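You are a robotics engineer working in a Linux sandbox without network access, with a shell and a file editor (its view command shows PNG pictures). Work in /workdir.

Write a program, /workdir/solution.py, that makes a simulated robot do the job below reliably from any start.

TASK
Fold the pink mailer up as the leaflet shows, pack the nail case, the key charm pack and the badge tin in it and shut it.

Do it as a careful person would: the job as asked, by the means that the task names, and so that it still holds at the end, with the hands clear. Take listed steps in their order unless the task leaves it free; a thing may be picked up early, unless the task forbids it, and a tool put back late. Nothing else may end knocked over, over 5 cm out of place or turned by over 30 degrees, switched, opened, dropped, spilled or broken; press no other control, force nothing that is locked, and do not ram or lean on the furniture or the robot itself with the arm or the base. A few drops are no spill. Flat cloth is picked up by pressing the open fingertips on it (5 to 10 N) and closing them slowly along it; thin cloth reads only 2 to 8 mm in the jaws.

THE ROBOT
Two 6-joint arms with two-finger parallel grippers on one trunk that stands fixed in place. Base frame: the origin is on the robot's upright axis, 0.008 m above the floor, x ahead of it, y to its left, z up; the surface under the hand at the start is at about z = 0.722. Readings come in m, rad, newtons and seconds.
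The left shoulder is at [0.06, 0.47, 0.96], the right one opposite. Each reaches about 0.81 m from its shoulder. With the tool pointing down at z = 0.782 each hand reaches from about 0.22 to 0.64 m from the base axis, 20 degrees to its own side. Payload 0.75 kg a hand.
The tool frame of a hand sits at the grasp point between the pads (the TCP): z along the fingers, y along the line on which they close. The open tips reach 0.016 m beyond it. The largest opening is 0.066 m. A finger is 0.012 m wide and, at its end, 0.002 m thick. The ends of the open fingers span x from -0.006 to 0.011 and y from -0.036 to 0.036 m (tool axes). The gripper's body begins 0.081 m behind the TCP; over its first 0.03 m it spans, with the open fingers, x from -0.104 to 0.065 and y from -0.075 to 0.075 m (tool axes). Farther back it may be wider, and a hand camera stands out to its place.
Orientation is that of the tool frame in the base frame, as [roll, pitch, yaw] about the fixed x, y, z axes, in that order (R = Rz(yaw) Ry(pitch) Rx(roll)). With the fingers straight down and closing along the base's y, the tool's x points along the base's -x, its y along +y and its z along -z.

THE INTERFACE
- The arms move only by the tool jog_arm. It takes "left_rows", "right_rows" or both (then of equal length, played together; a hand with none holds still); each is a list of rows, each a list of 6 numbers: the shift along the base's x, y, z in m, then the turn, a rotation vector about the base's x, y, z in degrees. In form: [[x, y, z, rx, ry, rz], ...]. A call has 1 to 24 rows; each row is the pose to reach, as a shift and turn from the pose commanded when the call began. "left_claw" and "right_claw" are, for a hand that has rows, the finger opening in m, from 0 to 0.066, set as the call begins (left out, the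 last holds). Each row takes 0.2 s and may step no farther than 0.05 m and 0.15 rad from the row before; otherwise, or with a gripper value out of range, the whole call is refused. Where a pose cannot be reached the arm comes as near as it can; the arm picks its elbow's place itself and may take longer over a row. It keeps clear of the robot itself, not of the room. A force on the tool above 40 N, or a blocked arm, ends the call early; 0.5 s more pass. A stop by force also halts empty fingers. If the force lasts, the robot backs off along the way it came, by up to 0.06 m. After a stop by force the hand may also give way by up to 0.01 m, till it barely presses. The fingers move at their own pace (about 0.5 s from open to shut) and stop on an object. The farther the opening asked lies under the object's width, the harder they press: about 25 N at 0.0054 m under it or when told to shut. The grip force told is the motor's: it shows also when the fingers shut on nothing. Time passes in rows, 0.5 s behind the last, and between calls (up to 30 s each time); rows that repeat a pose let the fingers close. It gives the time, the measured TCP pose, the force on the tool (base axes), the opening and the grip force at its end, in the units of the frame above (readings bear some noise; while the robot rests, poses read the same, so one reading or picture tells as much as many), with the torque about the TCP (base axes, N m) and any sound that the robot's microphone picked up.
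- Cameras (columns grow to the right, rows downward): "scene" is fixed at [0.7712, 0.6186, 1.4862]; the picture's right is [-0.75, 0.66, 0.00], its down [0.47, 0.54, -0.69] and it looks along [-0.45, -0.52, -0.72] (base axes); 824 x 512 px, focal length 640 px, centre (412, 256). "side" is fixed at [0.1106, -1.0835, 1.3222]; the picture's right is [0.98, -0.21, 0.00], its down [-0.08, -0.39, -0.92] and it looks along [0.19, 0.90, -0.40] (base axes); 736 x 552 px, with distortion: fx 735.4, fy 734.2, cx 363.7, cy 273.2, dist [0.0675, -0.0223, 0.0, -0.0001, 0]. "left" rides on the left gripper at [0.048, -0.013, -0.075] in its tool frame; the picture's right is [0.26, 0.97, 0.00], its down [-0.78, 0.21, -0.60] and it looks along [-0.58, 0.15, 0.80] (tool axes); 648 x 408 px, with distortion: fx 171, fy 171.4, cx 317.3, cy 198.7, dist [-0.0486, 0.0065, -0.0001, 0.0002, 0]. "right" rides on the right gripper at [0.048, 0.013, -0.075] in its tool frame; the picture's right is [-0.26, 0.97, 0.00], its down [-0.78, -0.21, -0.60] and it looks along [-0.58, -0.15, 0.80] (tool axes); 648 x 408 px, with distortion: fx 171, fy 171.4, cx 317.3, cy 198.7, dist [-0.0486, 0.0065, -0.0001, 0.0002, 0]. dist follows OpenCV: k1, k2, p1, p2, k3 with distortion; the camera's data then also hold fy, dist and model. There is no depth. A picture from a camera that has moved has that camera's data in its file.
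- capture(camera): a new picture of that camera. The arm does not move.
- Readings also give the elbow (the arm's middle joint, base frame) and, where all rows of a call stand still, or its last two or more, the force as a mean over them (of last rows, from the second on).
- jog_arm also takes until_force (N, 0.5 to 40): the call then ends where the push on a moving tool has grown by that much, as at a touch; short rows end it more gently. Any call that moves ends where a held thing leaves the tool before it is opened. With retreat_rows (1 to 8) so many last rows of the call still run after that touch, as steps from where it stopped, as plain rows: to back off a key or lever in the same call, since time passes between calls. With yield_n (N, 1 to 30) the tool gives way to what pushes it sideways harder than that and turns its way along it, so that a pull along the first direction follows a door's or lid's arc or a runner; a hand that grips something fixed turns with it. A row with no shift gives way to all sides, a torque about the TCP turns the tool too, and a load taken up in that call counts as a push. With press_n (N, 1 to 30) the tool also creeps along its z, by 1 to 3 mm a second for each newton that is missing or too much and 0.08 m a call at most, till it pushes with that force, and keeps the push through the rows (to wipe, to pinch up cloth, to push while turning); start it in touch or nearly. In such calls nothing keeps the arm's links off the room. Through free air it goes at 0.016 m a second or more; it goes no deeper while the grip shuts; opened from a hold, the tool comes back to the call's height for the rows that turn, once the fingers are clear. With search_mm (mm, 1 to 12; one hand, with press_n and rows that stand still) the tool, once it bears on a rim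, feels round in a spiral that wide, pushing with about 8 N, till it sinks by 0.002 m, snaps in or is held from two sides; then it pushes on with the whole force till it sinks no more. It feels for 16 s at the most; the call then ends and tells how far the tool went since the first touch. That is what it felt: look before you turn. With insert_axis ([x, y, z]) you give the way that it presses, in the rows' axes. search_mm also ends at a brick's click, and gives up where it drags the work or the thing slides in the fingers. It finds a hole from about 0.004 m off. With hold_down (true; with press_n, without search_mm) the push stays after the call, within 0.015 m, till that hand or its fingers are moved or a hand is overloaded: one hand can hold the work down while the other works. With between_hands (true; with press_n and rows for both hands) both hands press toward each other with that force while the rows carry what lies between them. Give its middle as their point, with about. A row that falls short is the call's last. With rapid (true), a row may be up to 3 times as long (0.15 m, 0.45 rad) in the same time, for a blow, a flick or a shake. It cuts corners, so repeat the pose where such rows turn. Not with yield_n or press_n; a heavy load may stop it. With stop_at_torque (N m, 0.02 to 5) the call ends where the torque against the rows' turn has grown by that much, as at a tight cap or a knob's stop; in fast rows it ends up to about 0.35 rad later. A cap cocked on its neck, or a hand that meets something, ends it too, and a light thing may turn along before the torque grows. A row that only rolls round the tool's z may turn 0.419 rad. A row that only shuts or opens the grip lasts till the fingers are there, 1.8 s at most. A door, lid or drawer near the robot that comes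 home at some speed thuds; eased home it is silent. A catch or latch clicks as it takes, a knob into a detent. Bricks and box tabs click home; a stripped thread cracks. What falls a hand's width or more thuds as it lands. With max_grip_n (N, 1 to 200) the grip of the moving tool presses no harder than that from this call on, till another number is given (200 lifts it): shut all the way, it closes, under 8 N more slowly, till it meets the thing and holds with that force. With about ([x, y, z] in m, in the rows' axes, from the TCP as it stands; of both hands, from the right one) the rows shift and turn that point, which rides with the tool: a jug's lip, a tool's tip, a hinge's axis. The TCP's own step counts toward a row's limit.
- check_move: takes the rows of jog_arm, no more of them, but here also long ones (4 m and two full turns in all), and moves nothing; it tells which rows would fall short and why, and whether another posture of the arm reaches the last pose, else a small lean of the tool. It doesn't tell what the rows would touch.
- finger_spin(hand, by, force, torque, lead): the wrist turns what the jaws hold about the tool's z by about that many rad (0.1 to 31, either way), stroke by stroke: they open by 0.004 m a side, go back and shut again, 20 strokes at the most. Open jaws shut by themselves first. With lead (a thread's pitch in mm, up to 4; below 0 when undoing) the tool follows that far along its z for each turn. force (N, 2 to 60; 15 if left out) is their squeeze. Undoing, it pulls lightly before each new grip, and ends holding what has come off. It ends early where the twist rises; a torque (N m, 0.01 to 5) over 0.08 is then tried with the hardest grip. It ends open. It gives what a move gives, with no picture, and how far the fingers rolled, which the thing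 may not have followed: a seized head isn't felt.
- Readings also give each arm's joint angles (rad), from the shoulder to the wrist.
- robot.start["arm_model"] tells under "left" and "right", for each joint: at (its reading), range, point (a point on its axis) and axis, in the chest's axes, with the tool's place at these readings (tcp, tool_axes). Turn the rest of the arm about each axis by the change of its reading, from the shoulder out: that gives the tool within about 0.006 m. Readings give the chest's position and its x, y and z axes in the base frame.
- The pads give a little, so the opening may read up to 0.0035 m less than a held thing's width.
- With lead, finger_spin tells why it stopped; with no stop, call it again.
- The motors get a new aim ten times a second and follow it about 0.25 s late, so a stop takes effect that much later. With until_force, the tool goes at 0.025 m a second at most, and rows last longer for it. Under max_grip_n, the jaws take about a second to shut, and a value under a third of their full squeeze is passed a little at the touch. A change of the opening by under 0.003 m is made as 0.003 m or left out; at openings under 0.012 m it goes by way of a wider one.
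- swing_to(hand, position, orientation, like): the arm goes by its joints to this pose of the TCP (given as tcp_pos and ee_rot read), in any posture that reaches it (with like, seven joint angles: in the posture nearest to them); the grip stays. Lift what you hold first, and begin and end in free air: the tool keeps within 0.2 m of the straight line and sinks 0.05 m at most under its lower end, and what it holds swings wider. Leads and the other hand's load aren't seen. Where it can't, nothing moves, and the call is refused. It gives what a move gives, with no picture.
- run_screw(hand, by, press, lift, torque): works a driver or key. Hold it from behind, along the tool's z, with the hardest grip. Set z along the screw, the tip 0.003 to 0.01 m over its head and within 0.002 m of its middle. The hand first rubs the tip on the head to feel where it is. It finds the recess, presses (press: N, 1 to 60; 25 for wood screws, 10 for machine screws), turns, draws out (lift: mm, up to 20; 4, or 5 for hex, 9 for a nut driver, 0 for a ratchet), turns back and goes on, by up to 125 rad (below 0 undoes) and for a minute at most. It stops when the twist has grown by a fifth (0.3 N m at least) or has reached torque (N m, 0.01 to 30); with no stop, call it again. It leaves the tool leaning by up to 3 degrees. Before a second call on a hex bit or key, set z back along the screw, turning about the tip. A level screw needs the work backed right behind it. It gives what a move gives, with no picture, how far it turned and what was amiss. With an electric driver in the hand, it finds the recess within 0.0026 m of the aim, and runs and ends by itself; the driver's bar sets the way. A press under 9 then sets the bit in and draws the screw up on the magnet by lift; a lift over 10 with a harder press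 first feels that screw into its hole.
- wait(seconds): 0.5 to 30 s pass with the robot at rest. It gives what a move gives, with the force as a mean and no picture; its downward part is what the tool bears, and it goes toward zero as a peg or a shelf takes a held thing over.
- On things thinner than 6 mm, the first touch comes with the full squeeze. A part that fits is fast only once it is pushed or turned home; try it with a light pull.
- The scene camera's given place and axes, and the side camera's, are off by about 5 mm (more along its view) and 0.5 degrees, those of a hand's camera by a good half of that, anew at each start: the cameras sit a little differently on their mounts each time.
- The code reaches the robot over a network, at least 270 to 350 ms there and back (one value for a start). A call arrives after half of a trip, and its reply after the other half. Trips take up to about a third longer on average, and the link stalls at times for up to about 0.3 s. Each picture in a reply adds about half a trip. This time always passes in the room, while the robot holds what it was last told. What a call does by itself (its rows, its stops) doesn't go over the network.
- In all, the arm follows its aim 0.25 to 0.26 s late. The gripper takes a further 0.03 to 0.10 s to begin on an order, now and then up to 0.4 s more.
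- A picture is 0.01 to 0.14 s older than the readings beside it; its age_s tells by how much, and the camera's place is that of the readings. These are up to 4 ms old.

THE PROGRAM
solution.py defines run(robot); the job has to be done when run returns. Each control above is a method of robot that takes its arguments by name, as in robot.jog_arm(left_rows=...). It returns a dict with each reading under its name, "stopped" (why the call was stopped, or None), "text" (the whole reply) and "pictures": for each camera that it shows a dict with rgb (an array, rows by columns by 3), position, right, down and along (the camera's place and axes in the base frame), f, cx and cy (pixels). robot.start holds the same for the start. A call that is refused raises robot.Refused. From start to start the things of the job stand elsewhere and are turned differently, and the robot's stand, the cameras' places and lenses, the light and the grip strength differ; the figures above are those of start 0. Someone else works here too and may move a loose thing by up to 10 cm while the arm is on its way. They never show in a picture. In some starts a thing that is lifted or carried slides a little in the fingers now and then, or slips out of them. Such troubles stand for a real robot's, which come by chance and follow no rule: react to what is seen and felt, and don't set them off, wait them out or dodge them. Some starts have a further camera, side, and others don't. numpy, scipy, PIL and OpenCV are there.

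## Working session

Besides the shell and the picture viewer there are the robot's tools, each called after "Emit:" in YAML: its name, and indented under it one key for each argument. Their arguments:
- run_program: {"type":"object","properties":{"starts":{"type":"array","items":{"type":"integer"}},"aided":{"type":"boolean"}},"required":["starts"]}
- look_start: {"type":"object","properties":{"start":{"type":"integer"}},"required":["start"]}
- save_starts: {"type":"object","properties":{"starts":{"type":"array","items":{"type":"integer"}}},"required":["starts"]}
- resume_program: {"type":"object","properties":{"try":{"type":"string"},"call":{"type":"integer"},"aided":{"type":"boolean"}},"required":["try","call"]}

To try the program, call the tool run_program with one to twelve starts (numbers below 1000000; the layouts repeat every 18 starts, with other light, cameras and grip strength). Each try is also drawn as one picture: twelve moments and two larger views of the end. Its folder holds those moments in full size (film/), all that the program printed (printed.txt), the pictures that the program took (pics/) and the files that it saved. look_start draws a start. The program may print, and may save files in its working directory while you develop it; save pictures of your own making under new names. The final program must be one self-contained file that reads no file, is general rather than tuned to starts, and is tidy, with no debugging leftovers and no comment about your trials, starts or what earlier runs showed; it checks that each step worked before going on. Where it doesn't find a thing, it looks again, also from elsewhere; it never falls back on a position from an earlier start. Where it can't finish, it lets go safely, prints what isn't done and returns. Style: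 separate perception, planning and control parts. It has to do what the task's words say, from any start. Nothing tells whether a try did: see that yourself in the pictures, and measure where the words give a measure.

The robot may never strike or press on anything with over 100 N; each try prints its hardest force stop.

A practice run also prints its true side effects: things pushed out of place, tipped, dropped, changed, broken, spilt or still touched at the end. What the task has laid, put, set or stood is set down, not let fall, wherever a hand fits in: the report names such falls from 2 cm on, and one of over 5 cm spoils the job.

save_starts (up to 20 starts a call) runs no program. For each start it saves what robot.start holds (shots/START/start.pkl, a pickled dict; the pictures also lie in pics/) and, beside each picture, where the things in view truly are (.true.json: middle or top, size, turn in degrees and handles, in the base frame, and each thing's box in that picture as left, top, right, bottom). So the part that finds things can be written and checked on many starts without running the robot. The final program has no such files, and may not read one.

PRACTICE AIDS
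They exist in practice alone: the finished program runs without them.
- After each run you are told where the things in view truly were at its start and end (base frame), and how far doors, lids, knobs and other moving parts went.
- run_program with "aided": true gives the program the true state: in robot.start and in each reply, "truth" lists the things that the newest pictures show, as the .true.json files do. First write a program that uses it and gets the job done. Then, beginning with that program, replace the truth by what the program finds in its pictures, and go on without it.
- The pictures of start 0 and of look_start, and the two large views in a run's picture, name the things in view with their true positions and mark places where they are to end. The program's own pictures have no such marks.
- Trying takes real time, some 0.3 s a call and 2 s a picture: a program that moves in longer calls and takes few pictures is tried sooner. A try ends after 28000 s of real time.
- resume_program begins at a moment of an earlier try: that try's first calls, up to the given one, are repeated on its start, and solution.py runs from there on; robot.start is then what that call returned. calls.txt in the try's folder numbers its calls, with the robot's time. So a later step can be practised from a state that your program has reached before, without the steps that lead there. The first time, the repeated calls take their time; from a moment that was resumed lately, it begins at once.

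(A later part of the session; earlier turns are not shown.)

```bash
cd /workdir; cat src/20_model.py src/30_control.py
```

```text
# ----------------------------------------------------------------------------
# The mailer: a tree of flat panels. Its frame has u toward the lid, v to the
# left and z up from the table; lengths are in mm and angles in degrees.
# ----------------------------------------------------------------------------

CARD = 3.0
BASE_U, BASE_V = 59.0, 98.4
WALL = 63.0
EAR_V = 95.0
LID_V = 86.8
LID_U = BASE_U + WALL
TUCK_U = 236.4


def mirrored(half):
    """An outline that is symmetric in v, from its left half."""
    return list(half) + [(u, -v) for u, v in reversed(half)]


def mailer_panels():
    """name -> (parent, a point of the crease, its axis, outline in the flat blank)."""
    panels = {
        "base": (None, (0, 0), (0, 0), mirrored([(BASE_U, BASE_V), (-BASE_U, BASE_V)])),
        "front": ("base", (-BASE_U, 0), (0, 1),
                  mirrored([(-BASE_U, EAR_V), (-LID_U, EAR_V), (-LID_U, 10.5), (-114.6, 7.4), (-111.7, 2)])),
        "back": ("base", (BASE_U, 0), (0, -1), mirrored([(LID_U, EAR_V), (BASE_U, EAR_V)])),
        "lid": ("back", (LID_U, 0), (0, -1), mirrored([(TUCK_U, LID_V), (LID_U, LID_V)])),
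        "tuck": ("lid", (TUCK_U, 0), (0, -1),
                 mirrored([(293, 64), (291.6, 71), (287.5, 77.5), (281, 82), (274, 83.8), (TUCK_U, 83.8)])),
    }
    ear = [(62, EAR_V), (119.5, EAR_V), (117, 124), (103, 149.5), (66, 149.5), (62.5, 146)]
    wing = [(124, LID_V), (228.5, LID_V), (210, 141), (171.5, 141), (152, 128), (134, 111), (129.5, 104), (125.5, 95)]
    for hand, s in SIDE.items():
        def own(points, flip=1, s=s):
            return [(u * flip, v * s) for u, v in points][::s * flip]
        outer, top = BASE_V + WALL, BASE_V + WALL + 7
        panels.update({
            hand + " front ear": ("front", (0, s * EAR_V), (s, 0), own(ear, -1)),
            hand + " back ear": ("back", (0, s * EAR_V), (s, 0), own(ear)),
            hand + " wing": ("lid", (0, s * LID_V), (s, 0), own(wing)),
            hand + " outer": ("base", (0, s * BASE_V), (s, 0),
                              own([(-60.4, BASE_V), (60.4, BASE_V), (60.4, outer), (-60.4, outer)])),
            hand + " top": (hand + " outer", (0, s * outer), (s, 0),
                            own([(-56.5, outer), (56.5, outer), (56.5, top), (-56.5, top)])),
            hand + " inner": (hand + " top", (0, s * top), (s, 0),
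                              own([(-56.5, top), (56.5, top), (53.5, 229), (-53.5, 229)])),
        })
    return panels


PANELS = mailer_panels()


def panel_frames(folds):
    """name -> (R, t): takes a point of the flat blank (z from its mid-plane) to the mailer's frame."""
    frames = {"base": (np.eye(3), np.array([0, 0, CARD / 2]))}
    for name, (parent, point, axis, _) in PANELS.items():
        if parent:
            r, t = frames[parent]
            turn = rx(folds.get(name, 0) * axis[0]) if axis[0] else ry(folds.get(name, 0) * axis[1])
            crease = np.array([*point, 0.0])
            frames[name] = (r @ turn, t + r @ (crease - turn @ crease))
    return frames


def stacked_frames(folds):
    return [np.array(part) for part in zip(*panel_frames(folds).values())]


def rim_samples():
    """Points on the panels' rims in the flat blank: their places, outward normals and panel numbers."""
    found = []
    for number, (_, _, _, outline) in enumerate(PANELS.values()):
        for a, b in zip(np.array(outline), np.roll(outline, -1, 0)):
            length = np.linalg.norm(b - a)
            along = (b - a) / length
            for p in a + along * np.arange(2.5, length - 2, 4)[:, None]:
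                on_tab = abs(p[1]) > 228 and 17 < abs(p[0]) < 45
                if not on_tab:
                    found.append([*p, 0, along[1], -along[0], 0, number])
    found = np.array(found)
    return found[:, :3], found[:, 3:6], found[:, 6].astype(int)


def panel_map():
    """The flat blank as a picture of panel numbers, a cell to a mm, with the base's middle at MAP_MIDDLE."""
    cells = np.full((2 * MAP_MIDDLE + 1,) * 2, 255, np.uint8)
    for number, (_, _, _, outline) in enumerate(PANELS.values()):
        cv2.fillPoly(cells, [np.int32(np.round(outline) + MAP_MIDDLE)], number)
    return cells


def hangs_on(name, crease):
    return name is not None and (name == crease or hangs_on(PANELS[name][0], crease))


MAP_MIDDLE = 300
PANEL_MAP = panel_map()
CREASES = list(PANELS)[1:]
HANGS_ON = np.array([[hangs_on(name, crease) for crease in CREASES] for name in PANELS])
CREASE_POINTS = np.array([[*PANELS[name][1], 0] for name in CREASES], float)
CREASE_AXES = np.array([[*PANELS[name][2], 0] for name in CREASES], float)
RIM_POINTS, RIM_NORMALS, RIM_PANELS = rim_samples()


def meets_card(frames, eye, rays):
    """Which of the rays from the eye meet the mailer; all in its frame."""
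    r, t = frames
    start = np.einsum("pij,pi->pj", r, eye - t).astype(np.float32)[..., None]
    ways = r.transpose(0, 2, 1).astype(np.float32) @ rays.T.astype(np.float32)
    reach = -start[:, 2:] / np.where(ways[:, 2:] == 0, np.float32(1e-9), ways[:, 2:])
    cells = np.clip(start[:, :2] + ways[:, :2] * reach + (MAP_MIDDLE + 0.5), 0, 2 * MAP_MIDDLE).astype(int)
    return ((PANEL_MAP[cells[:, 1], cells[:, 0]] == np.arange(len(r))[:, None]) & (reach[:, 0] > 0)).any(0)



# ----------------------------------------------------------------------------
# Control: true fingertip paths -> jog rows, with the joints' sag and friction fed forward
# ----------------------------------------------------------------------------

ROW_TIME = 0.2
SAG = np.array([0, 3.1, 1.85, 14, 8, 50]) * 1e-3
FRICTION = np.array([3.0, 7.6, 7.7, 2.7, 3.6, 3.8]) * 1e-3
FRICTION_BY_LOAD = np.array([0, 1.4, 0, 0, 0, 0]) * 1e-3
STIFFNESS = np.array([150, 265, 260, 100, 150, 50])
OPEN = 66


class Trouble(Exception):
    """A step that cannot be done as planned."""


def gravity_load(hand, q):
    points, axes, tool = chain(hand, q)
    pivots = points[[0, 0, 1, 2, 2, 2]]
    lumps = ((points[1], 1.0, 2), (points[2], 0.5, 3), (points[2] + tool @ [-0.01, 0, 0.09], 0.8, 6))
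    load = np.zeros(6)
    for place, mass, carriers in lumps:
        lever = place - pivots[:carriers]
        load[:carriers] += 9.8 * mass * (lever[:, 0] * axes[:carriers, 1] - lever[:, 1] * axes[:carriers, 0])
    return load


class Arm:
    """One arm's calibration and state. A pose is (place of the fingertips' middle, tool axes)."""

    def __init__(self, hand, reply):
        self.hand = hand
        self.offset = np.zeros(6)
        self.mount = np.zeros(6)
        self.read(reply)
        self.take_over()

    def read(self, reply):
        self.tcp = np.array(reply[self.hand + "_tcp_pos"])
        self.tool = Rotation.from_euler("xyz", reply[self.hand + "_ee_rot"]).as_matrix()
        self.angles = reply[self.hand + "_joint angles"]
        self.bent = 1 if self.angles[5] >= 0 else -1
        self.q = inverse(self.hand, self.tcp, self.tool, self.bent)
        self.force = np.array(reply.get(self.hand + "_mean force", reply[self.hand + "_ft_force"]))
        self.width = reply[self.hand + "_grip_width"] / MM
        self.squeeze = reply[self.hand + "_finger_force"]

    def take_over(self):
        """The robot's command is the measured pose."""
        self.command = (self.tcp, self.tool)
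        self.aim = self.q
        self.lean = np.zeros(6)
        self.push = np.zeros(3)

    def true_pose(self, q):
        tcp, tool = forward(self.hand, q + self.offset)
        return tcp + tool @ TIP, tool

    @property
    def pose(self):
        return self.true_pose(self.q)

    @property
    def aimed(self):
        return self.true_pose(self.aim)

    def joints(self, pose):
        """The joint readings that give a true pose; None where the arm cannot get there."""
        q = inverse(self.hand, pose[0] - pose[1] @ TIP, pose[1], self.bent)
        if q is None:
            return None
        q = q - self.offset
        inside = np.all(q > JOINT_LOW + 0.02) and np.all(q < JOINT_HIGH - 0.02)
        return q if inside and q[2] > 0.36 and abs(q[4]) > 0.12 else None

    def push_torque(self, q):
        lever = forward(self.hand, q)[1] @ TIP
        return jacobian(self.hand, q).T @ np.r_[self.push, np.cross(lever, self.push)]

    def command_for(self, q, lean):
        load = gravity_load(self.hand, q)
        lead = lean * (FRICTION + FRICTION_BY_LOAD * abs(load)) - SAG * load
        if self.push.any():
            lead = lead + self.push_torque(q) / STIFFNESS
        return forward(self.hand, q + lead)


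def blend(a, b, t):
    return a[0] + (b[0] - a[0]) * t, exp_rot(log_rot(b[1] @ a[1].T) * t) @ a[1]


def gap(a, b):
    return np.linalg.norm(b[0] - a[0]), np.linalg.norm(log_rot(b[1] @ a[1].T))


class Rig:
    """Both arms and the cameras."""

    def __init__(self, robot):
        self.robot = robot
        self.reply = robot.start
        self.arms = {hand: Arm(hand, robot.start) for hand in HANDS}

    def __getitem__(self, hand):
        return self.arms[hand]

    def note(self, reply):
        self.reply = reply
        for arm in self.arms.values():
            arm.read(reply)

    def anchor(self, hand, **posture):
        """Makes the commanded pose known, by a swing to where the hand stands in free air."""
        arm = self[hand]
        command = arm.command_for(arm.q, np.zeros(6))
        angles = Rotation.from_matrix(command[1]).as_euler("xyz")
        self.note(self.robot.swing_to(hand=hand, position=command[0].tolist(), orientation=angles.tolist(), **posture))
        arm.take_over()
        arm.command = command

    def bend_wrist(self, hand, bent):
        """Changes to the posture with the wrist bent forward (1) or back (-1), out on the hand's own side."""
        arm = self[hand]
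        if arm.bent != bent:
            s = SIDE[hand]
            self.travel({hand: arm.true_pose(np.radians([-15 * s, -15, 125, -90 * s, 25, 90 * s]))})
            like = np.array(arm.angles)
            like[[4, 6]] -= np.pi * np.sign(like[[4, 6]])
            like[5] *= -1
            self.anchor(hand, like=like.tolist())

    def sample(self, paths, speed, turn_speed):
        """Rows (aimed joints, friction lean, command) for each hand; waypoints are passed together."""
        rows = {h: [(self[h].aim, self[h].lean, self[h].command)] for h in paths}
        now = {h: self[h].aimed for h in paths}

        def add(states):
            new = {h: (q, lean, self[h].command_for(q, lean)) for h, (q, lean) in states.items()}
            parts = max(max(np.divide(gap(rows[h][-1][2], new[h][2]), (0.048, 0.14))) for h in new)
            for h, (q, lean, command) in new.items():
                last = rows[h][-1][2]
                rows[h] += [(q, lean, blend(last, command, t)) for t in np.linspace(0, 1, int(parts) + 2)[1:]]

        for k in range(max(map(len, paths.values()))):
            goal = {h: path[min(k, len(path) - 1)] for h, path in paths.items()}
            seconds = max(max(np.divide(gap(now[h], goal[h]), (speed, turn_speed))) for h in paths)
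            count = int(seconds / ROW_TIME + 0.8) or 1
            for i in range(1, count + 1):
                states, sharp = {}, False
                for h in paths:
                    q = self[h].joints(blend(now[h], goal[h], i / count))
                    if q is None or abs(q - rows[h][-1][0]).max() > 2:
                        raise Trouble(f"the {h} hand cannot reach {np.round(goal[h][0], 3)}")
                    step = q - rows[h][-1][0]
                    lean = np.clip(rows[h][-1][1] + step / 0.001, -1, 1)
                    sharp |= bool(np.any((abs(lean - rows[h][-1][1]) * abs(step))[1:3] > 0.008))
                    states[h] = (q, lean)
                if sharp and i == 1:
                    add({h: (rows[h][-1][0], states[h][1]) for h in paths})
                add(states)
            now = goal
        return {h: r[1:] for h, r in rows.items()}

    def move(self, paths, speed=0.15, turn_speed=0.65, claws=None, dwell=0, **options):
        """Takes each hand's fingertips through its poses; the claws (mm) are set as the move begins."""
        paths = {h: [p] if isinstance(p, tuple) else list(p) for h, p in paths.items()}
        claws = dict(claws or {})
        for h in claws:
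            paths.setdefault(h, [self[h].aimed])
        rows = {h: r + r[-1:] * dwell for h, r in self.sample(paths, speed, turn_speed).items()}
        for first in range(0, len(next(iter(rows.values()))), 24):
            order = dict(options)
            for h, all_rows in rows.items():
                tcp, tool = self[h].command
                order[h + "_rows"] = [np.r_[p - tcp, np.degrees(log_rot(r @ tool.T))].tolist()
                                      for _, _, (p, r) in all_rows[first:first + 24]]
                if h in claws:
                    order[h + "_claw"] = round(float(claws.pop(h)) * MM, 4)
            self.note(self.robot.jog_arm(**order))
            for h, all_rows in rows.items():
                self[h].aim, self[h].lean, self[h].command = all_rows[first:first + 24][-1]
            if self.reply["stopped"] or "out of reach" in self.reply["text"]:
                for arm in self.arms.values():
                    arm.take_over()
                raise Trouble(self.reply["stopped"] or "a hand fell short of its path")

    def travel(self, paths, claws=None, speed=0.22, **options):
        """Goes through free air from pose to pose by the joints, so that the wrists turn the way they can."""
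        dense = {}
        for hand, path in paths.items():
            arm = self[hand]
            stops = [arm.aim] + [arm.joints(p) for p in ([path] if isinstance(path, tuple) else path)]
            if any(q is None for q in stops):
                raise Trouble(f"the {hand} hand cannot reach its work")
            dense[hand] = [arm.true_pose(q) for a, b in zip(stops, stops[1:])
                           for q in np.linspace(a, b, int(abs(b - a).max() / 0.36) + 2)[1:]]
        self.move(dense, speed, claws=claws, **options)

    def claw(self, hand, width, **options):
        self.move({}, claws={hand: width}, dwell=1, **options)

    def press(self, forces, **options):
        """Leans the hands down on what they touch with so many newtons, till they are told 0."""
        for hand, force in forces.items():
            arm = self[hand]
            arm.push = np.array([0, 0, -force])
            arm.lean = np.tanh(arm.push_torque(arm.aim) / 0.4)
        self.move({hand: self[hand].aimed for hand in forces}, dwell=2, **options)

    def look(self, name):
        """A new picture; a hand's camera is placed by that arm's calibration."""
        view = View(self.robot.capture(camera=name)["pictures"][name], name)
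        if name in HANDS:
            view.ride(self[name])
        return view
```

```bash
cd /workdir; cat src/50_plan.py src/60_job.py
```

```text
# ----------------------------------------------------------------------------
# Planning: fingertip poses for each fold. They are laid out for the left hand
# and the mailer's left half; a Side mirrors them for the right.
# ----------------------------------------------------------------------------

U, V, UP = np.eye(3)


def sin(degrees):
    return np.sin(np.radians(degrees))


def cos(degrees):
    return np.cos(np.radians(degrees))


def leaning(out=0, ahead=0):
    """The way from the fingertips to the wrist of a hand that leans to its own side and toward the lid."""
    return rx(-out) @ ry(ahead) @ UP


def on_panel(name, folds, u, v, out=0):
    """Where a point of the flat blank comes to lie; out is its distance from the mid-plane, toward the outside."""
    r, t = panel_frames(folds)[name]
    return r @ [u, v, -out] + t


class Side:
    """The mailer's frame as one hand sees it, with v growing toward that hand."""

    def __init__(self, frame, hand):
        self.frame = frame
        self.flip = np.diag([1.0, SIDE[hand], 1.0])

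    def pose(self, place, back, jaw, finger=0):
        """The jaws close along jaw; the point that lies finger mm along it from their middle comes to place."""
        z = -unit(np.asarray(back, float))
        y = unit(jaw - z * (z @ jaw))
        return self.frame.pose(self.flip @ (place - y * finger), self.flip @ np.c_[np.cross(y, z), y, z] @ self.flip)

    def place(self, pose, finger=0):
        return self.flip @ self.frame.local(pose[0] + pose[1][:, 1] * self.flip[1, 1] * finger * MM)


def backed_off(pose, back=0, up=0):
    return pose[0] + (UP * up - pose[1][:, 2] * back) * MM, pose[1]


def back_ear_grip(side, wall):
    """A pinch on the back ear; the ear is turned so that the hand stays above the table at every angle of the wall."""
    name = "left back ear"
    folds = {"back": wall, name: np.interp(wall, (20, 80, 95, 162), (44, 0, 0, -40))}
    r = panel_frames(folds)[name][0]
    return side.pose(on_panel(name, folds, 98, 117), r @ [cos(66), sin(66), 0], -r[:, 2])


def front_wall_grip(side, wall, height=38, finger=0):
    """The jaws astride the front wall's upper edge."""
    r = ry(wall)
    return side.pose(on_panel("front", {"front": wall}, -BASE_U - height, 60), r @ [-cos(22), sin(22), 0],
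                     r[:, 2], finger)


def ear_stroke(side, wall_name, wall, angles):
    """Shut fingertips on the outside of an ear of a standing wall; at the back the hand ducks under the wing."""
    name = f"left {wall_name} ear"
    if wall_name == "front":
        return [side.pose(on_panel(name, {"front": wall, name: a}, -98, EAR_V + 37, 5), leaning(18), unit(U - 2 * V))
                for a in angles]
    return [side.pose(on_panel(name, {"back": wall, name: a}, 100, EAR_V + 35, 4),
                      leaning(np.interp(a, (40, 130), (50, 62)), np.interp(a, (0, 140), (14, -14))), U) for a in angles]


def side_wall_folds(outer, roll):
    """roll is the angle from the outer wall to the inner one, over the strip between them."""
    return {"left outer": outer, "left top": roll / 2, "left inner": roll / 2}


def side_wall_push(side, outer, roll):
    """Shut fingertips on the inner wall's outside."""
    lean = np.interp(outer + roll, (45, 200), (52, 22))
    return side.pose(on_panel("left inner", side_wall_folds(outer, roll), -14, 208, 5), leaning(lean), U)


def side_wall_pinch(side, outer, roll, width):
    """The leading fingertip on the inner wall's outside, the other one coming behind the outer wall."""
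    lean = np.interp(outer + roll, (180, 230), (12, 0))
    return side.pose(on_panel("left inner", side_wall_folds(outer, roll), -4, 213, 2), leaning(lean, -5), -V, width / 2)


# ----------------------------------------------------------------------------
# The job, step by step
# ----------------------------------------------------------------------------

OTHER = {"left": "right", "right": "left"}


class Job:

    def __init__(self, rig):
        self.rig = rig
        self.frame = None
        self.folds = dict.fromkeys(CREASES, 0.0)
        self.pink = {}
        self.holds = {}

    def side(self, hand):
        return Side(self.frame, hand)

    def mark(self, label):
        pass

    def rest_pose(self, hand):
        return self.side(hand).pose((-20, 240, 190), leaning(32), U)

    def survey(self, hand, spans=None):
        """Looks from the hand's own side where the mailer is and how its flaps stand."""
        rig = self.rig
        rig.travel({hand: self.rest_pose(hand)}, {hand: OPEN}, dwell=1)
        support, agreement, frame, folds = fit_mailer(rig.look(hand), self.pink[hand], self.frame, self.folds,
                                                      spans or {}, self.frame.origin)
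        self.frame, self.folds = Frame(np.r_[frame.origin[:2], self.frame.origin[2]], frame.heading), folds
        return support, agreement

    def trim(self, hand):
        """Corrects the mailer's place for a hand that is close to its work."""
        tips = self.rig[hand].pose[0]
        support, agreement, frame, _ = fit_mailer(self.rig.look(hand), self.pink[hand], self.frame, self.folds, {},
                                                  tips, [()])
        self.frame = frame
        return support, agreement

    def approach(self, hand, pose, claw, back=0, up=0):
        """Comes from the hand's own side to a pose that lies back and up from the given one."""
        near = backed_off(pose, back, up)
        rest = self.rest_pose(hand)[0]
        over = (np.r_[near[0][:2], max(near[0][2], self.frame.origin[2] + 0.1)], pose[1])
        self.rig.travel({hand: [(rest, pose[1]), over, near]}, {hand: claw}, dwell=1)

    def leave(self, hand, back=0, up=0, claw=None):
        """Lets go and goes back to the hand's own side."""
        arm = self.rig[hand]
        if arm.push.any():
            self.rig.press({hand: 0})
        if claw is not None:
            self.rig.claw(hand, claw)
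        near = backed_off(arm.aimed, back, up)
        over = (np.r_[near[0][:2], max(near[0][2], self.frame.origin[2] + 0.1)], near[1])
        self.rig.move({hand: [near, over, (self.rest_pose(hand)[0], near[1])]})

    def hold_down(self, hand, u, v, lean=30, width=OPEN):
        """Sets both fingertips on the flat card and keeps pressing."""
        pose = self.side(hand).pose((u, v, CARD - 0.5 + 5 * sin(lean)), leaning(lean), U)
        self.approach(hand, pose, width, back=50)
        self.rig.move({hand: backed_off(pose, up=6)})
        self.rig.move({hand: pose}, 0.02)
        self.rig.press({hand: 18})

    def pry(self, hand, edge, outward, length, angle, jaw, back, keep=False, load=2.4):
        """Lifts a flat flap by a fingertip that is set on the table and pushed against its cut edge."""
        rig, arm = self.rig, self.rig[hand]
        crease = np.r_[edge, 0] - outward * length
        corner = 5 * abs(np.cross(jaw, UP) @ back)

        def touch(radius, turn, width=30):
            place = crease + radius * (outward * cos(turn) + UP * sin(turn)) + UP * corner
            return self.side(hand).pose(place, back, jaw, (jaw @ outward) * width / 2)

        self.approach(hand, touch(length + 3, 0, 54), 54, up=18)
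        self.trim(hand)
        rig.move({hand: backed_off(touch(length + 3, 0, 54), up=5)}, 0.05)
        rig.move({hand: backed_off(touch(length + 3, 0, 54), up=-1)}, 0.02)
        rig.press({hand: 3})
        for width in (42, 30):
            rig.claw(hand, width)
            self.mark("load")
        arm.push = np.zeros(3)
        radius = length - 10
        for rise in (0, 2.5, 5.5, 9, 14, 21, 30, 40, 52, 64, 76, 90, 105, 120, 140, 160, 180):
            turn = min(np.degrees(rise / length), angle)
            rig.move({hand: touch(radius, turn)}, 0.02)
            self.mark(f"pry {turn:.0f} {radius - length:.0f}")
            if load:
                radius = max(length - 20, radius - np.clip(load - arm.squeeze, -2, 2) * (0.6 if rise < 5 else 1.5))
            else:
                radius = length - 10 - turn / 8
            if turn == angle:
                break
        if not keep:
            rig.move({hand: touch(length + 12, turn * 0.85)}, 0.05)
            rig.move({hand: touch(length + 16, turn * 0.45)}, 0.1)

    def slide(self, goal, hands=HANDS):
        """Takes the mailer along to a new place with the hands that hold it."""
        steps = int(abs(goal.heading - self.frame.heading) / 6) + 1
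        frames = [self.frame.toward(goal, (k + 1) / steps) for k in range(steps)]
        self.rig.move({h: [f.pose(self.frame.local(self.rig[h].aimed[0]), self.frame.axes.T @ self.rig[h].aimed[1])
                           for f in frames] for h in hands}, 0.05, 0.3)
        self.frame = goal

    def raise_back_wall(self, goal):
        rig = self.rig
        self.hold_down("right", 0, 60)
        self.pry("left", (76, 149.5), V, 54.5, 76, V, leaning(12))
        self.leave("left", up=30)
        self.mark("ear pried")
        self.survey("left", {"left back ear": (0, 60)})
        rig.bend_wrist("left", -1)
        grip = back_ear_grip(self.side("left"), 0)
        near = backed_off(grip, 45, -4)
        rig.travel({"left": [backed_off(near, 40, 50), near]}, {"left": 30})
        rig.move({"left": grip}, 0.06)
        rig.claw("left", 0)
        self.mark("ear gripped")

        def turn(*angles, **options):
            rig.move({"left": [back_ear_grip(self.side("left"), a) for a in np.linspace(*angles, 9)[1:]]},
                     turn_speed=0.4, **options)
            self.mark(f"back {angles[1]}")

        turn(0, 65)
        rig.press({"right": 5})
        self.slide(goal)
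        self.mark("slid")
        self.leave("right", back=70)
        self.hold_down("right", 5, 178)
        turn(65, 110)
        turn(110, 164, dwell=5)
        turn(164, 83)
        rig.claw("left", 30)
        rig.move({"left": backed_off(rig["left"].aimed, 90, 20)})
        rig.bend_wrist("left", 1)
        self.leave("right", back=50)
        self.mark("back done")
        self.survey("left", {"back": (0, 110), "left back ear": (-30, 40), "right back ear": (-30, 10)})

    def raise_front_wall(self):
        rig = self.rig
        self.hold_down("right", -10, -8, lean=30, width=30)
        self.pry("left", (-LID_U, 62), -U, WALL, 80, U, leaning(18, -12), keep=True)
        self.mark("front pried")
        side = self.holds["left"] = self.side("left")
        rig.move({"left": front_wall_grip(side, 80, finger=2 - rig["left"].width / 2)}, 0.03)
        rig.move({"left": front_wall_grip(side, 80)}, 0.04, claws={"left": 0}, dwell=2)
        rig.press({"left": 8})
        self.mark("front held")
        self.leave("right", back=70)
        self.survey("right", {"front": (0, 100)})

    def fold_ears(self, hand):
        for wall in ("front", "back"):
            path = ear_stroke(self.side(hand), wall, self.folds[wall], np.arange(-40, 141, 20))
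            self.approach(hand, path[0], 0, back=45)
            self.rig.move({hand: path}, 0.08)
            self.mark(wall + " ear pushed")
            self.rig.move({hand: path[-2:-4:-1] + [backed_off(path[-4], 60)]})
            self.mark(wall + " ear")
        self.survey(hand, {f"{hand} {wall} ear": (0, 90) for wall in ("front", "back")})

    def curl_side(self, hand):
        self.pry(hand, (0, 229), V, 229 - BASE_V, 52, V, leaning(12), load=None)
        self.mark("side pried")
        self.leave(hand, up=30)
        self.survey(hand, {hand + " outer": (0, 50), hand + " inner": (-20, 30)})
        states = (8, 0), (25, 18), (45, 42), (65, 65), (82, 85), (92, 105), (92, 125)
        path = [side_wall_push(self.side(hand), *state) for state in states]
        self.approach(hand, backed_off(path[0], 50, -26), 0)
        self.rig.move({hand: path}, 0.08, dwell=2)
        self.mark("side pushed")
        self.rig.move({hand: [side_wall_push(self.side(hand), *state) for state in ((75, 95), (55, 70), (35, 45))]})
        self.leave(hand, back=50)
        for other, side in self.holds.items():
            self.rig.move({other: [front_wall_grip(side, a) for a in (85, 90)]}, 0.03)
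        self.survey(hand, {hand + " outer": (0, 70), hand + " inner": (-20, 60), hand + " top": (0, 40)})

    def lock_side(self, hand):
        rig, side = self.rig, self.side(hand)

        def roll(width, *states, **options):
            rig.move({hand: [side_wall_pinch(side, *state, width) for state in states]}, 0.06, **options)
            self.mark(f"side {states[-1]}")

        self.approach(hand, side_wall_pinch(side, 32, 50, OPEN), OPEN)
        roll(OPEN, (45, 57))
        roll(OPEN, (60, 68), (75, 80))
        roll(OPEN, (90, 92), (90, 110))
        for angle, width in ((120, 52), (135, 44), (148, 36), (160, 27), (170, 18)):
            roll(width, (90, angle), claws={hand: width})
        roll(11, (90, 180), claws={hand: 0}, dwell=2)
```

```bash
cd /workdir; cat src/10_kin.py src/40_vision.py
```

```text
import copy

import cv2
import numpy as np
from scipy.optimize import least_squares
from scipy.spatial.transform import Rotation

# ----------------------------------------------------------------------------
# Geometry and arm kinematics
# ----------------------------------------------------------------------------

MM = 1e-3
HANDS = ("left", "right")
SIDE = {"left": 1, "right": -1}
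DOWN = np.diag([-1.0, 1.0, -1.0])
TIP = np.array([0.0033, 0, 0.016])
UPPER_ARM = (0.05955, 0.3)
FOREARM = 0.3
WRIST_TO_TCP = 0.1997
JOINT_LOW = np.array([-3.05, -1.81, 0.035, -3.05, -1.83, -3.05])
JOINT_HIGH = np.array([3.05, 1.221, 3.10, 3.05, 2.19, 3.05])


def rot(axis, angle):
    """Rotation matrix about the x (0), y (1) or z (2) axis; the angle is in rad."""
    c, s = np.cos(angle), np.sin(angle)
    if axis == 0:
        return np.array([[1, 0, 0], [0, c, -s], [0, s, c]])
    if axis == 1:
        return np.array([[c, 0, s], [0, 1, 0], [-s, 0, c]])
    return np.array([[c, -s, 0], [s, c, 0], [0, 0, 1]])


def rx(degrees):
    return rot(0, np.radians(degrees))


def ry(degrees):
    return rot(1, np.radians(degrees))


def rz(degrees):
    return rot(2, np.radians(degrees))


def exp_rot(vector):
    return cv2.Rodrigues(np.asarray(vector, float))[0]


def log_rot(matrix):
    return Rotation.from_matrix(matrix).as_rotvec()


def shoulder(hand):
    return np.array([0.06, 0.47 * SIDE[hand], 0.96])


def chain(hand, q):
    """Places of shoulder, elbow, wrist and TCP, the six joint axes and the tool's axes."""
    r1 = rot(2, q[0])
    r2 = r1 @ rot(1, q[1])
    r3 = r2 @ rot(1, q[2])
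    r4 = r3 @ rot(2, q[3])
    r5 = r4 @ rot(1, q[4])
    base = shoulder(hand)
    elbow = base + r2 @ [UPPER_ARM[0], 0, UPPER_ARM[1]]
    wrist = elbow + r3[:, 2] * FOREARM
    tcp = wrist + r5[:, 2] * WRIST_TO_TCP
    axes = np.array([r1[:, 2], r1[:, 1], r1[:, 1], r3[:, 2], r4[:, 1], r5[:, 2]])
    return np.array([base, elbow, wrist, tcp]), axes, r5 @ rot(2, q[5])


def forward(hand, q):
    points, _, tool = chain(hand, q)
    return points[3], tool


def jacobian(hand, q):
    points, axes, _ = chain(hand, q)
    return np.vstack([np.cross(axes, points[3] - points[[0, 0, 1, 2, 2, 2]]).T, axes.T])


def inverse(hand, tcp, tool, bent=1):
    """Joint angles for a TCP pose, elbow up and wrist bent forward (1) or back (-1); None beyond reach."""
    wrist = tcp - tool[:, 2] * WRIST_TO_TCP - shoulder(hand)
    upper, bend = np.hypot(*UPPER_ARM), np.arctan2(*UPPER_ARM)
    span = np.linalg.norm(wrist)
    if not 0.05 < span < upper + FOREARM - 1e-4:
        return None
    q1 = np.arctan2(wrist[1], wrist[0])
    lift = np.arccos((upper ** 2 + span ** 2 - FOREARM ** 2) / (2 * upper * span))
    q2 = np.arctan2(np.hypot(wrist[0], wrist[1]), wrist[2]) - lift - bend
    q3 = np.pi + bend - np.arccos((upper ** 2 + FOREARM ** 2 - span ** 2) / (2 * upper * FOREARM))
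    m = (rot(2, q1) @ rot(1, q2 + q3)).T @ tool
    return np.array([q1, q2, q3, np.arctan2(bent * m[1, 2], bent * m[0, 2]), bent * np.arccos(np.clip(m[2, 2], -1, 1)),
                     np.arctan2(bent * m[2, 1], -bent * m[2, 0])])


# ----------------------------------------------------------------------------
# Perception: cameras, the flat blank's outline, and the arms' calibration on it
# ----------------------------------------------------------------------------

ALIKE_POINTS = 6


class View:
    """A picture with its camera."""

    def __init__(self, picture, name):
        self.name = name
        self.rgb = np.asarray(picture["rgb"], np.uint8)
        self.smooth = cv2.GaussianBlur(self.rgb.astype(np.float32), (0, 0), 0.7)
        self.place = np.array(picture["position"], float)
        self.axes = Rotation.from_matrix(np.array([picture[k] for k in ("right", "down", "along")]).T).as_matrix()
        self.focal = np.array([picture["f"], picture.get("fy", picture["f"])], float)
        self.centre = np.array([picture["cx"], picture["cy"]], float)
        self.dist = np.array(picture.get("dist", np.zeros(5)), float)

    def ride(self, arm):
        self.q = arm.q
        self.seat = (arm.tool.T @ (self.place - arm.tcp), arm.tool.T @ self.axes)
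        self.place, self.axes = self.carried(arm.offset, arm.mount)

    def carried(self, offset, mount):
        tcp, tool = forward(self.name, self.q + offset)
        return tcp + tool @ (self.seat[0] + mount[:3]), tool @ exp_rot(mount[3:]) @ self.seat[1]

    def project(self, points):
        """Pixels of base-frame points; nan outside the lens."""
        d = (points - self.place) @ self.axes
        depth = np.where(np.hypot(d[..., 0], d[..., 1]) < 2.7 * d[..., 2], d[..., 2], np.nan)
        x, y = d[..., 0] / depth, d[..., 1] / depth
        k1, k2, p1, p2, k3 = self.dist
        r = x * x + y * y
        gain = 1 + r * (k1 + r * (k2 + r * k3))
        bent = [x * gain + 2 * p1 * x * y + p2 * (r + 2 * x * x), y * gain + p1 * (r + 2 * y * y) + 2 * p2 * x * y]
        return np.stack(bent, -1) * self.focal + self.centre

    def rays(self, pixels):
        """Base-frame directions through these pixels."""
        ideal = bent = (np.asarray(pixels, float) - self.centre) / self.focal
        k1, k2, _, _, k3 = self.dist
        for _ in range(8):
            r = np.minimum((ideal ** 2).sum(-1, keepdims=True), 7.3)
            ideal = bent / (1 + r * (k1 + r * (k2 + r * k3)))
        return unit(np.concatenate([ideal, np.ones_like(r)], -1) @ self.axes.T)


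def sample_image(image, pixels):
    """Values of a float picture at a 2-d array of pixels; nan outside it."""
    grid = np.nan_to_num(pixels, nan=-99).astype(np.float32)
    return cv2.remap(image, grid, None, cv2.INTER_LINEAR, borderValue=(np.nan,) * 4)


class Frame:
    """Where the mailer lies: the middle of its base, on the table, and its heading in degrees."""

    def __init__(self, origin, heading):
        self.origin = np.array(origin, float)
        self.heading = heading
        self.axes = rz(heading)

    def world(self, local):
        return self.origin + np.asarray(local, float) @ self.axes.T * MM

    def local(self, world):
        return (world - self.origin) @ self.axes / MM

    def pose(self, local, tool=DOWN):
        return self.world(local), self.axes @ tool

    def toward(self, goal, share):
        return Frame(self.origin + (goal.origin - self.origin) * share,
                     self.heading + (goal.heading - self.heading) * share)


def unit(vectors):
    return vectors / np.maximum(np.linalg.norm(vectors, axis=-1, keepdims=True), 1e-12)


def profiles(view, points, tangents, steps):
    """Picture normals of edges at these points, and the picture's values at so many px along them."""
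    pixels = view.project(points)
    along = unit(view.project(points + tangents * 1e-4) - pixels)
    across = np.c_[-along[:, 1], along[:, 0]]
    return across, sample_image(view.smooth, pixels[:, None] + across[:, None] * steps[:, None])


def peaks(rows):
    """Index and height of each row's highest value, and how far between samples its true peak lies."""
    rows = np.nan_to_num(rows, nan=-99)
    i, k = np.arange(len(rows)), rows[:, 1:-1].argmax(1) + 1
    bend = np.minimum(rows[i, k - 1] - 2 * rows[i, k] + rows[i, k + 1], -1e-6)
    return k, rows[i, k], 0.5 * np.clip((rows[i, k - 1] - rows[i, k + 1]) / bend, -2, 2)


def rim_offsets(view, frame, folds, reach):
    """Finds the mailer's outline near its expected place.

    Gives points, picture normals, offsets in px, and how the points move with each crease.
    """
    r, t = frames = stacked_frames(folds)
    eye = frame.local(view.place)
    own = r[RIM_PANELS]
    points = np.einsum("nij,nj->ni", own, RIM_POINTS) + t[RIM_PANELS]
    normals = np.einsum("nij,nj->ni", own, RIM_NORMALS)
    sight = unit(points - eye)
    face = own[:, :, 2] * -np.sign((own[:, :, 2] * sight).sum(1, keepdims=True))
    points += face * CARD / 2 * ((sight * normals).sum(1, keepdims=True) > 0)
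    tangents = np.cross(face, normals)
    aside = unit(np.cross(sight, tangents)) / view.focal[0]
    sight = unit(points - eye)
    shown = meets_card(frames, eye, sight - 4 * aside)
    for pixels in (2, 4, 3 + reach / 2):
        shown &= ~meets_card(frames, eye, sight + pixels * aside)
    steps = np.arange(-reach - 3, reach + 3.01, 0.5)
    across, colour = profiles(view, frame.world(points), tangents @ frame.axes.T, steps)
    pink, light = colour[..., 0] - colour[..., 1], colour.max(2)
    k, drop, fraction = peaks(pink[:, 4:-8] - pink[:, 8:-4])
    i = np.arange(len(k))
    good = (drop > 12) & (light[i, k + 12] > 0.4 * light[i, k]) & (pink[i, k + 12] < 0.4 * pink[i, k])
    good &= shown & (pink[i, k] > 15)
    pivots = np.einsum("pij,pj->pi", r[1:], CREASE_POINTS) + t[1:]
    levers = np.cross(np.einsum("pij,pj->pi", r[1:], CREASE_AXES), points[good, None] - pivots)
    levers = levers * HANGS_ON[RIM_PANELS[good], :, None] @ frame.axes.T * np.radians(MM)
    return frame.world(points[good]), across[good], (steps[k + 6] + fraction / 2)[good], levers


FINGER_EDGES = np.array([[[12.5, 10.2, -4], [8.1, 2.8, 16]], [[8.1, 0, 16], [-1.4, 0, 16]],
                         [[-1.4, 0, 16], [-8.3, 1.85, -4]]])


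def finger_offsets(view, width, reach):
    """As rim_offsets, for the open fingertips' dark outline; the view stands in the tool's frame."""
    share = np.linspace(0.12, 0.88, 7)[:, None, None]
    spans = FINGER_EDGES[:, 1] - FINGER_EDGES[:, 0]
    points = (FINGER_EDGES[:, 0] + spans * share).reshape(-1, 3) + [0, width / 2, 0]
    tangents = np.tile(unit(spans), (len(share), 1))
    points, tangents = np.r_[points, points * [1, -1, 1]] * MM, np.r_[tangents, tangents * [-1, 1, -1]]
    steps = np.arange(-reach - 2, reach + 2.01, 0.5)
    across, colour = profiles(view, points, tangents, steps)
    light = colour.mean(2)
    k, rise, fraction = peaks(light[:, 4:] - light[:, :-4])
    good = rise > 12
    return points[good], across[good], (steps[k + 2] + fraction / 2)[good], np.zeros((good.sum(), 0, 3))


def fit_camera(view, finder, reaches, spread):
    """Moves the view's camera, and the finder's own unknowns, till the finder's edges fit.

    Gives those unknowns, the information matrix and the number of edge points that agree.
    """
    place, axes = view.place, view.axes
    prior = np.diag(1 / np.square(spread))
    state = np.zeros(len(spread))
    for reach in reaches:
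        points, across, offsets, levers = finder(reach, state[6:])
        pixels = view.project(points)
        pull = np.nan_to_num([((view.project(points + e) - pixels) * across).sum(1) / 1e-5 for e in np.eye(3) * 1e-5]).T
        slopes = np.c_[-pull, np.cross(pull, points - view.place), np.einsum("ni,nki->nk", pull, levers)]
        step, scale = np.zeros(len(state)), max(0.5, reach / 5)
        for _ in range(6):
            weights = (1 + ((offsets - slopes @ step) / scale) ** 2) ** -1.5 / scale ** 2 / ALIKE_POINTS
            information = slopes.T @ (slopes * weights[:, None])
            step = np.linalg.solve(information + prior, slopes.T @ (weights * offsets) - prior @ state)
        state = state + step
        view.place, view.axes = place + state[:3], exp_rot(state[3:6]) @ axes
    return state[6:], information + prior * 1e-3, int(np.sum(abs(offsets - slopes @ step) < 0.8))


def fit_camera_to_blank(view, frame, reaches=(24, 20, 16, 12, 9, 7, 5, 4, 3, 3)):
    spread = np.r_[[0.05] * 3, [0.25] * 3, [0.01] * len(CREASES)]
    _, information, support = fit_camera(view, lambda reach, _: rim_offsets(view, frame, {}, reach), reaches, spread)
    return information[:6, :6], support


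def fit_mount(view, width):
    """How a hand's camera sits off its told seat, from its own fingertips: (twist, information, support)."""
    own = copy.copy(view)
    own.place, own.axes = view.seat
    _, information, support = fit_camera(own, lambda reach, _: finger_offsets(own, width, reach),
                                         (16, 12, 8, 5, 3, 2), [0.01] * 3 + [0.012] * 3)
    return np.r_[own.place - view.seat[0], log_rot(own.axes @ view.seat[1].T)], information, support


def solve_calibration(fits, mounts, frame):
    """Joint offsets and camera seats of both arms, and the blank's frame, from views fitted to it."""
    roots = [np.linalg.cholesky(information / 2).T for _, information in fits]
    spread = np.r_[np.tile(np.r_[np.radians([1.5, 1, 1, 4, 3, 4]), [0.003] * 3, np.radians([0.3] * 3)], 2),
                   0.03, 0.03, 0.02, 0.1]

    def misfits(x):
        turn, out = rot(2, x[27]), []
        for (view, _), root in zip(fits, roots):
            own = x[:12] if view.name == "left" else x[12:24]
            place, axes = view.carried(own[:6], own[6:])
            place = turn.T @ (place - frame.origin - x[24:27]) + frame.origin
            out.append(root @ np.r_[place - view.place, log_rot(turn.T @ axes @ view.axes.T)])
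        return np.array(out)

    def seats(x):
        return np.concatenate([np.linalg.cholesky(mounts[hand][1] * 3).T @ (own - mounts[hand][0])
                               for hand, own in zip(HANDS, (x[6:12], x[18:24]))])

    weights, x = np.ones(len(fits)), np.zeros(28)
    for _ in range(4):
        x = least_squares(lambda y: np.r_[(misfits(y) * weights[:, None]).ravel(), seats(y), y / spread], x,
                          x_scale=spread, method="lm").x
        errors = np.linalg.norm(misfits(x), axis=1)
        weights = 1 / (1 + (errors / max(4.0, 2 * np.median(errors))) ** 2)
    return x[:24].reshape(2, 2, 6), Frame(frame.origin + x[24:27], frame.heading + np.degrees(x[27])), errors


def tint(colour):
    """Redness and blueness against green, which shade leaves much the same."""
    return np.log((colour[..., [0, 2]] + 6) / (colour[..., 1:2] + 6))


class Outline:
    """Rays through a picture that vote for card (1) or against it (-1); dark ones may show an arm and don't vote."""

    def __init__(self, view, pink, middle, count=2500):
        height, width = view.rgb.shape[:2]
        pixels = np.mgrid[2:width:3, 2:height:3].reshape(2, -1).T
        rays, colour = view.rays(pixels), view.smooth[pixels[:, 1], pixels[:, 0]]
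        off, light = tint(colour) - pink, colour.max(1)
        card = (off[:, 0] > np.where(light > 248, -0.27, -0.14)) & (off[:, 0] < 0.36) & (abs(off[:, 1]) < 0.22)
        ahead = np.maximum(rays @ (middle - view.place), 0)
        near = np.linalg.norm(view.place + rays * ahead[:, None] - middle, axis=1) < 0.42
        lit = np.flatnonzero(near & (light > np.where(card, 0.33, 0.42) * np.percentile(light, 85)))
        chosen = np.random.default_rng(0).permutation(lit)[:count]
        self.eye, self.rays, self.votes = view.place, rays[chosen], np.where(card[chosen], 1, -1)

    def covered(self, frame, frames):
        return meets_card(frames, frame.local(self.eye), self.rays @ frame.axes)

    def score(self, frame, frames):
        return int(self.votes[self.covered(frame, frames)].sum())

    def agreement(self, frame, folds):
        votes = self.votes[self.covered(frame, stacked_frames(folds))]
        return np.sum(votes > 0) / (len(votes) + 5)

    def climb(self, frame, folds, steps):
        """Shifts and turns the frame, by steps of so many mm, as long as the outline fits better."""
        frames = stacked_frames(folds)
        best = self.score(frame, frames)
        ways = [np.array(way) - 1 for way in np.ndindex(3, 3, 3) if 0 < np.abs(np.array(way) - 1).sum() < 3]
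        for step in steps:
            for _ in range(8):
                before = best
                for way in ways:
                    other = Frame(frame.world([*way[:2] * step, 0]), frame.heading + way[2] * step / 2.2)
                    score = self.score(other, frames)
                    if score > best + 2:
                        frame, best = other, score
                if best == before:
                    break
        return frame, best

    def sweep(self, frame, folds, name, span):
        """The angle within the span at which a flap fits best."""
        angles = np.arange(span[0], span[1] + 1, 4.0)
        scores = [self.score(frame, stacked_frames({**folds, name: a})) for a in angles]
        return angles[np.argmax(scores - abs(angles - folds.get(name, 0)) * 0.05)]


def fit_mailer(view, pink, frame, folds, spans, pivot, searches=((), (24, 12, 6, 3))):
    """The mailer's frame and folds as one picture shows them, truest at the pivot; None if it doesn't fit.

    The creases named in spans may stand anywhere within them, the others about as the folds say.
    """
    outline = Outline(view, pink, frame.origin)
    spread = np.r_[[0.01] * 3, 0.008, 0.008, 0.1,
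                   [12 if name in spans else 3 if abs(folds.get(name, 0)) > 3 else 0.7 for name in CREASES]]
    fits = []
    for steps in searches:
        start, angles = outline.climb(frame, folds, steps)[0], dict(folds)
        for name, span in spans.items():
            angles[name] = outline.sweep(start, angles, name, span)
        angles = np.array([angles.get(name, 0) for name in CREASES])
        own = copy.copy(view)
        change, _, support = fit_camera(
            own, lambda reach, by: rim_offsets(own, start, dict(zip(CREASES, angles + by)), reach),
            (16, 12, 9, 7, 5, 4, 3, 3), spread)
        turn = view.axes @ own.axes.T
        heading = start.heading + np.degrees(log_rot(turn)[2])
        lever = start.local(own.place + (pivot - view.place) @ turn)
        found = Frame(pivot - rz(heading) @ lever * MM, heading), dict(zip(CREASES, angles + change))
        fits.append((support, outline.agreement(*found), *found))
    return max(fits, key=lambda fit: fit[0] * fit[1] ** 4)
```

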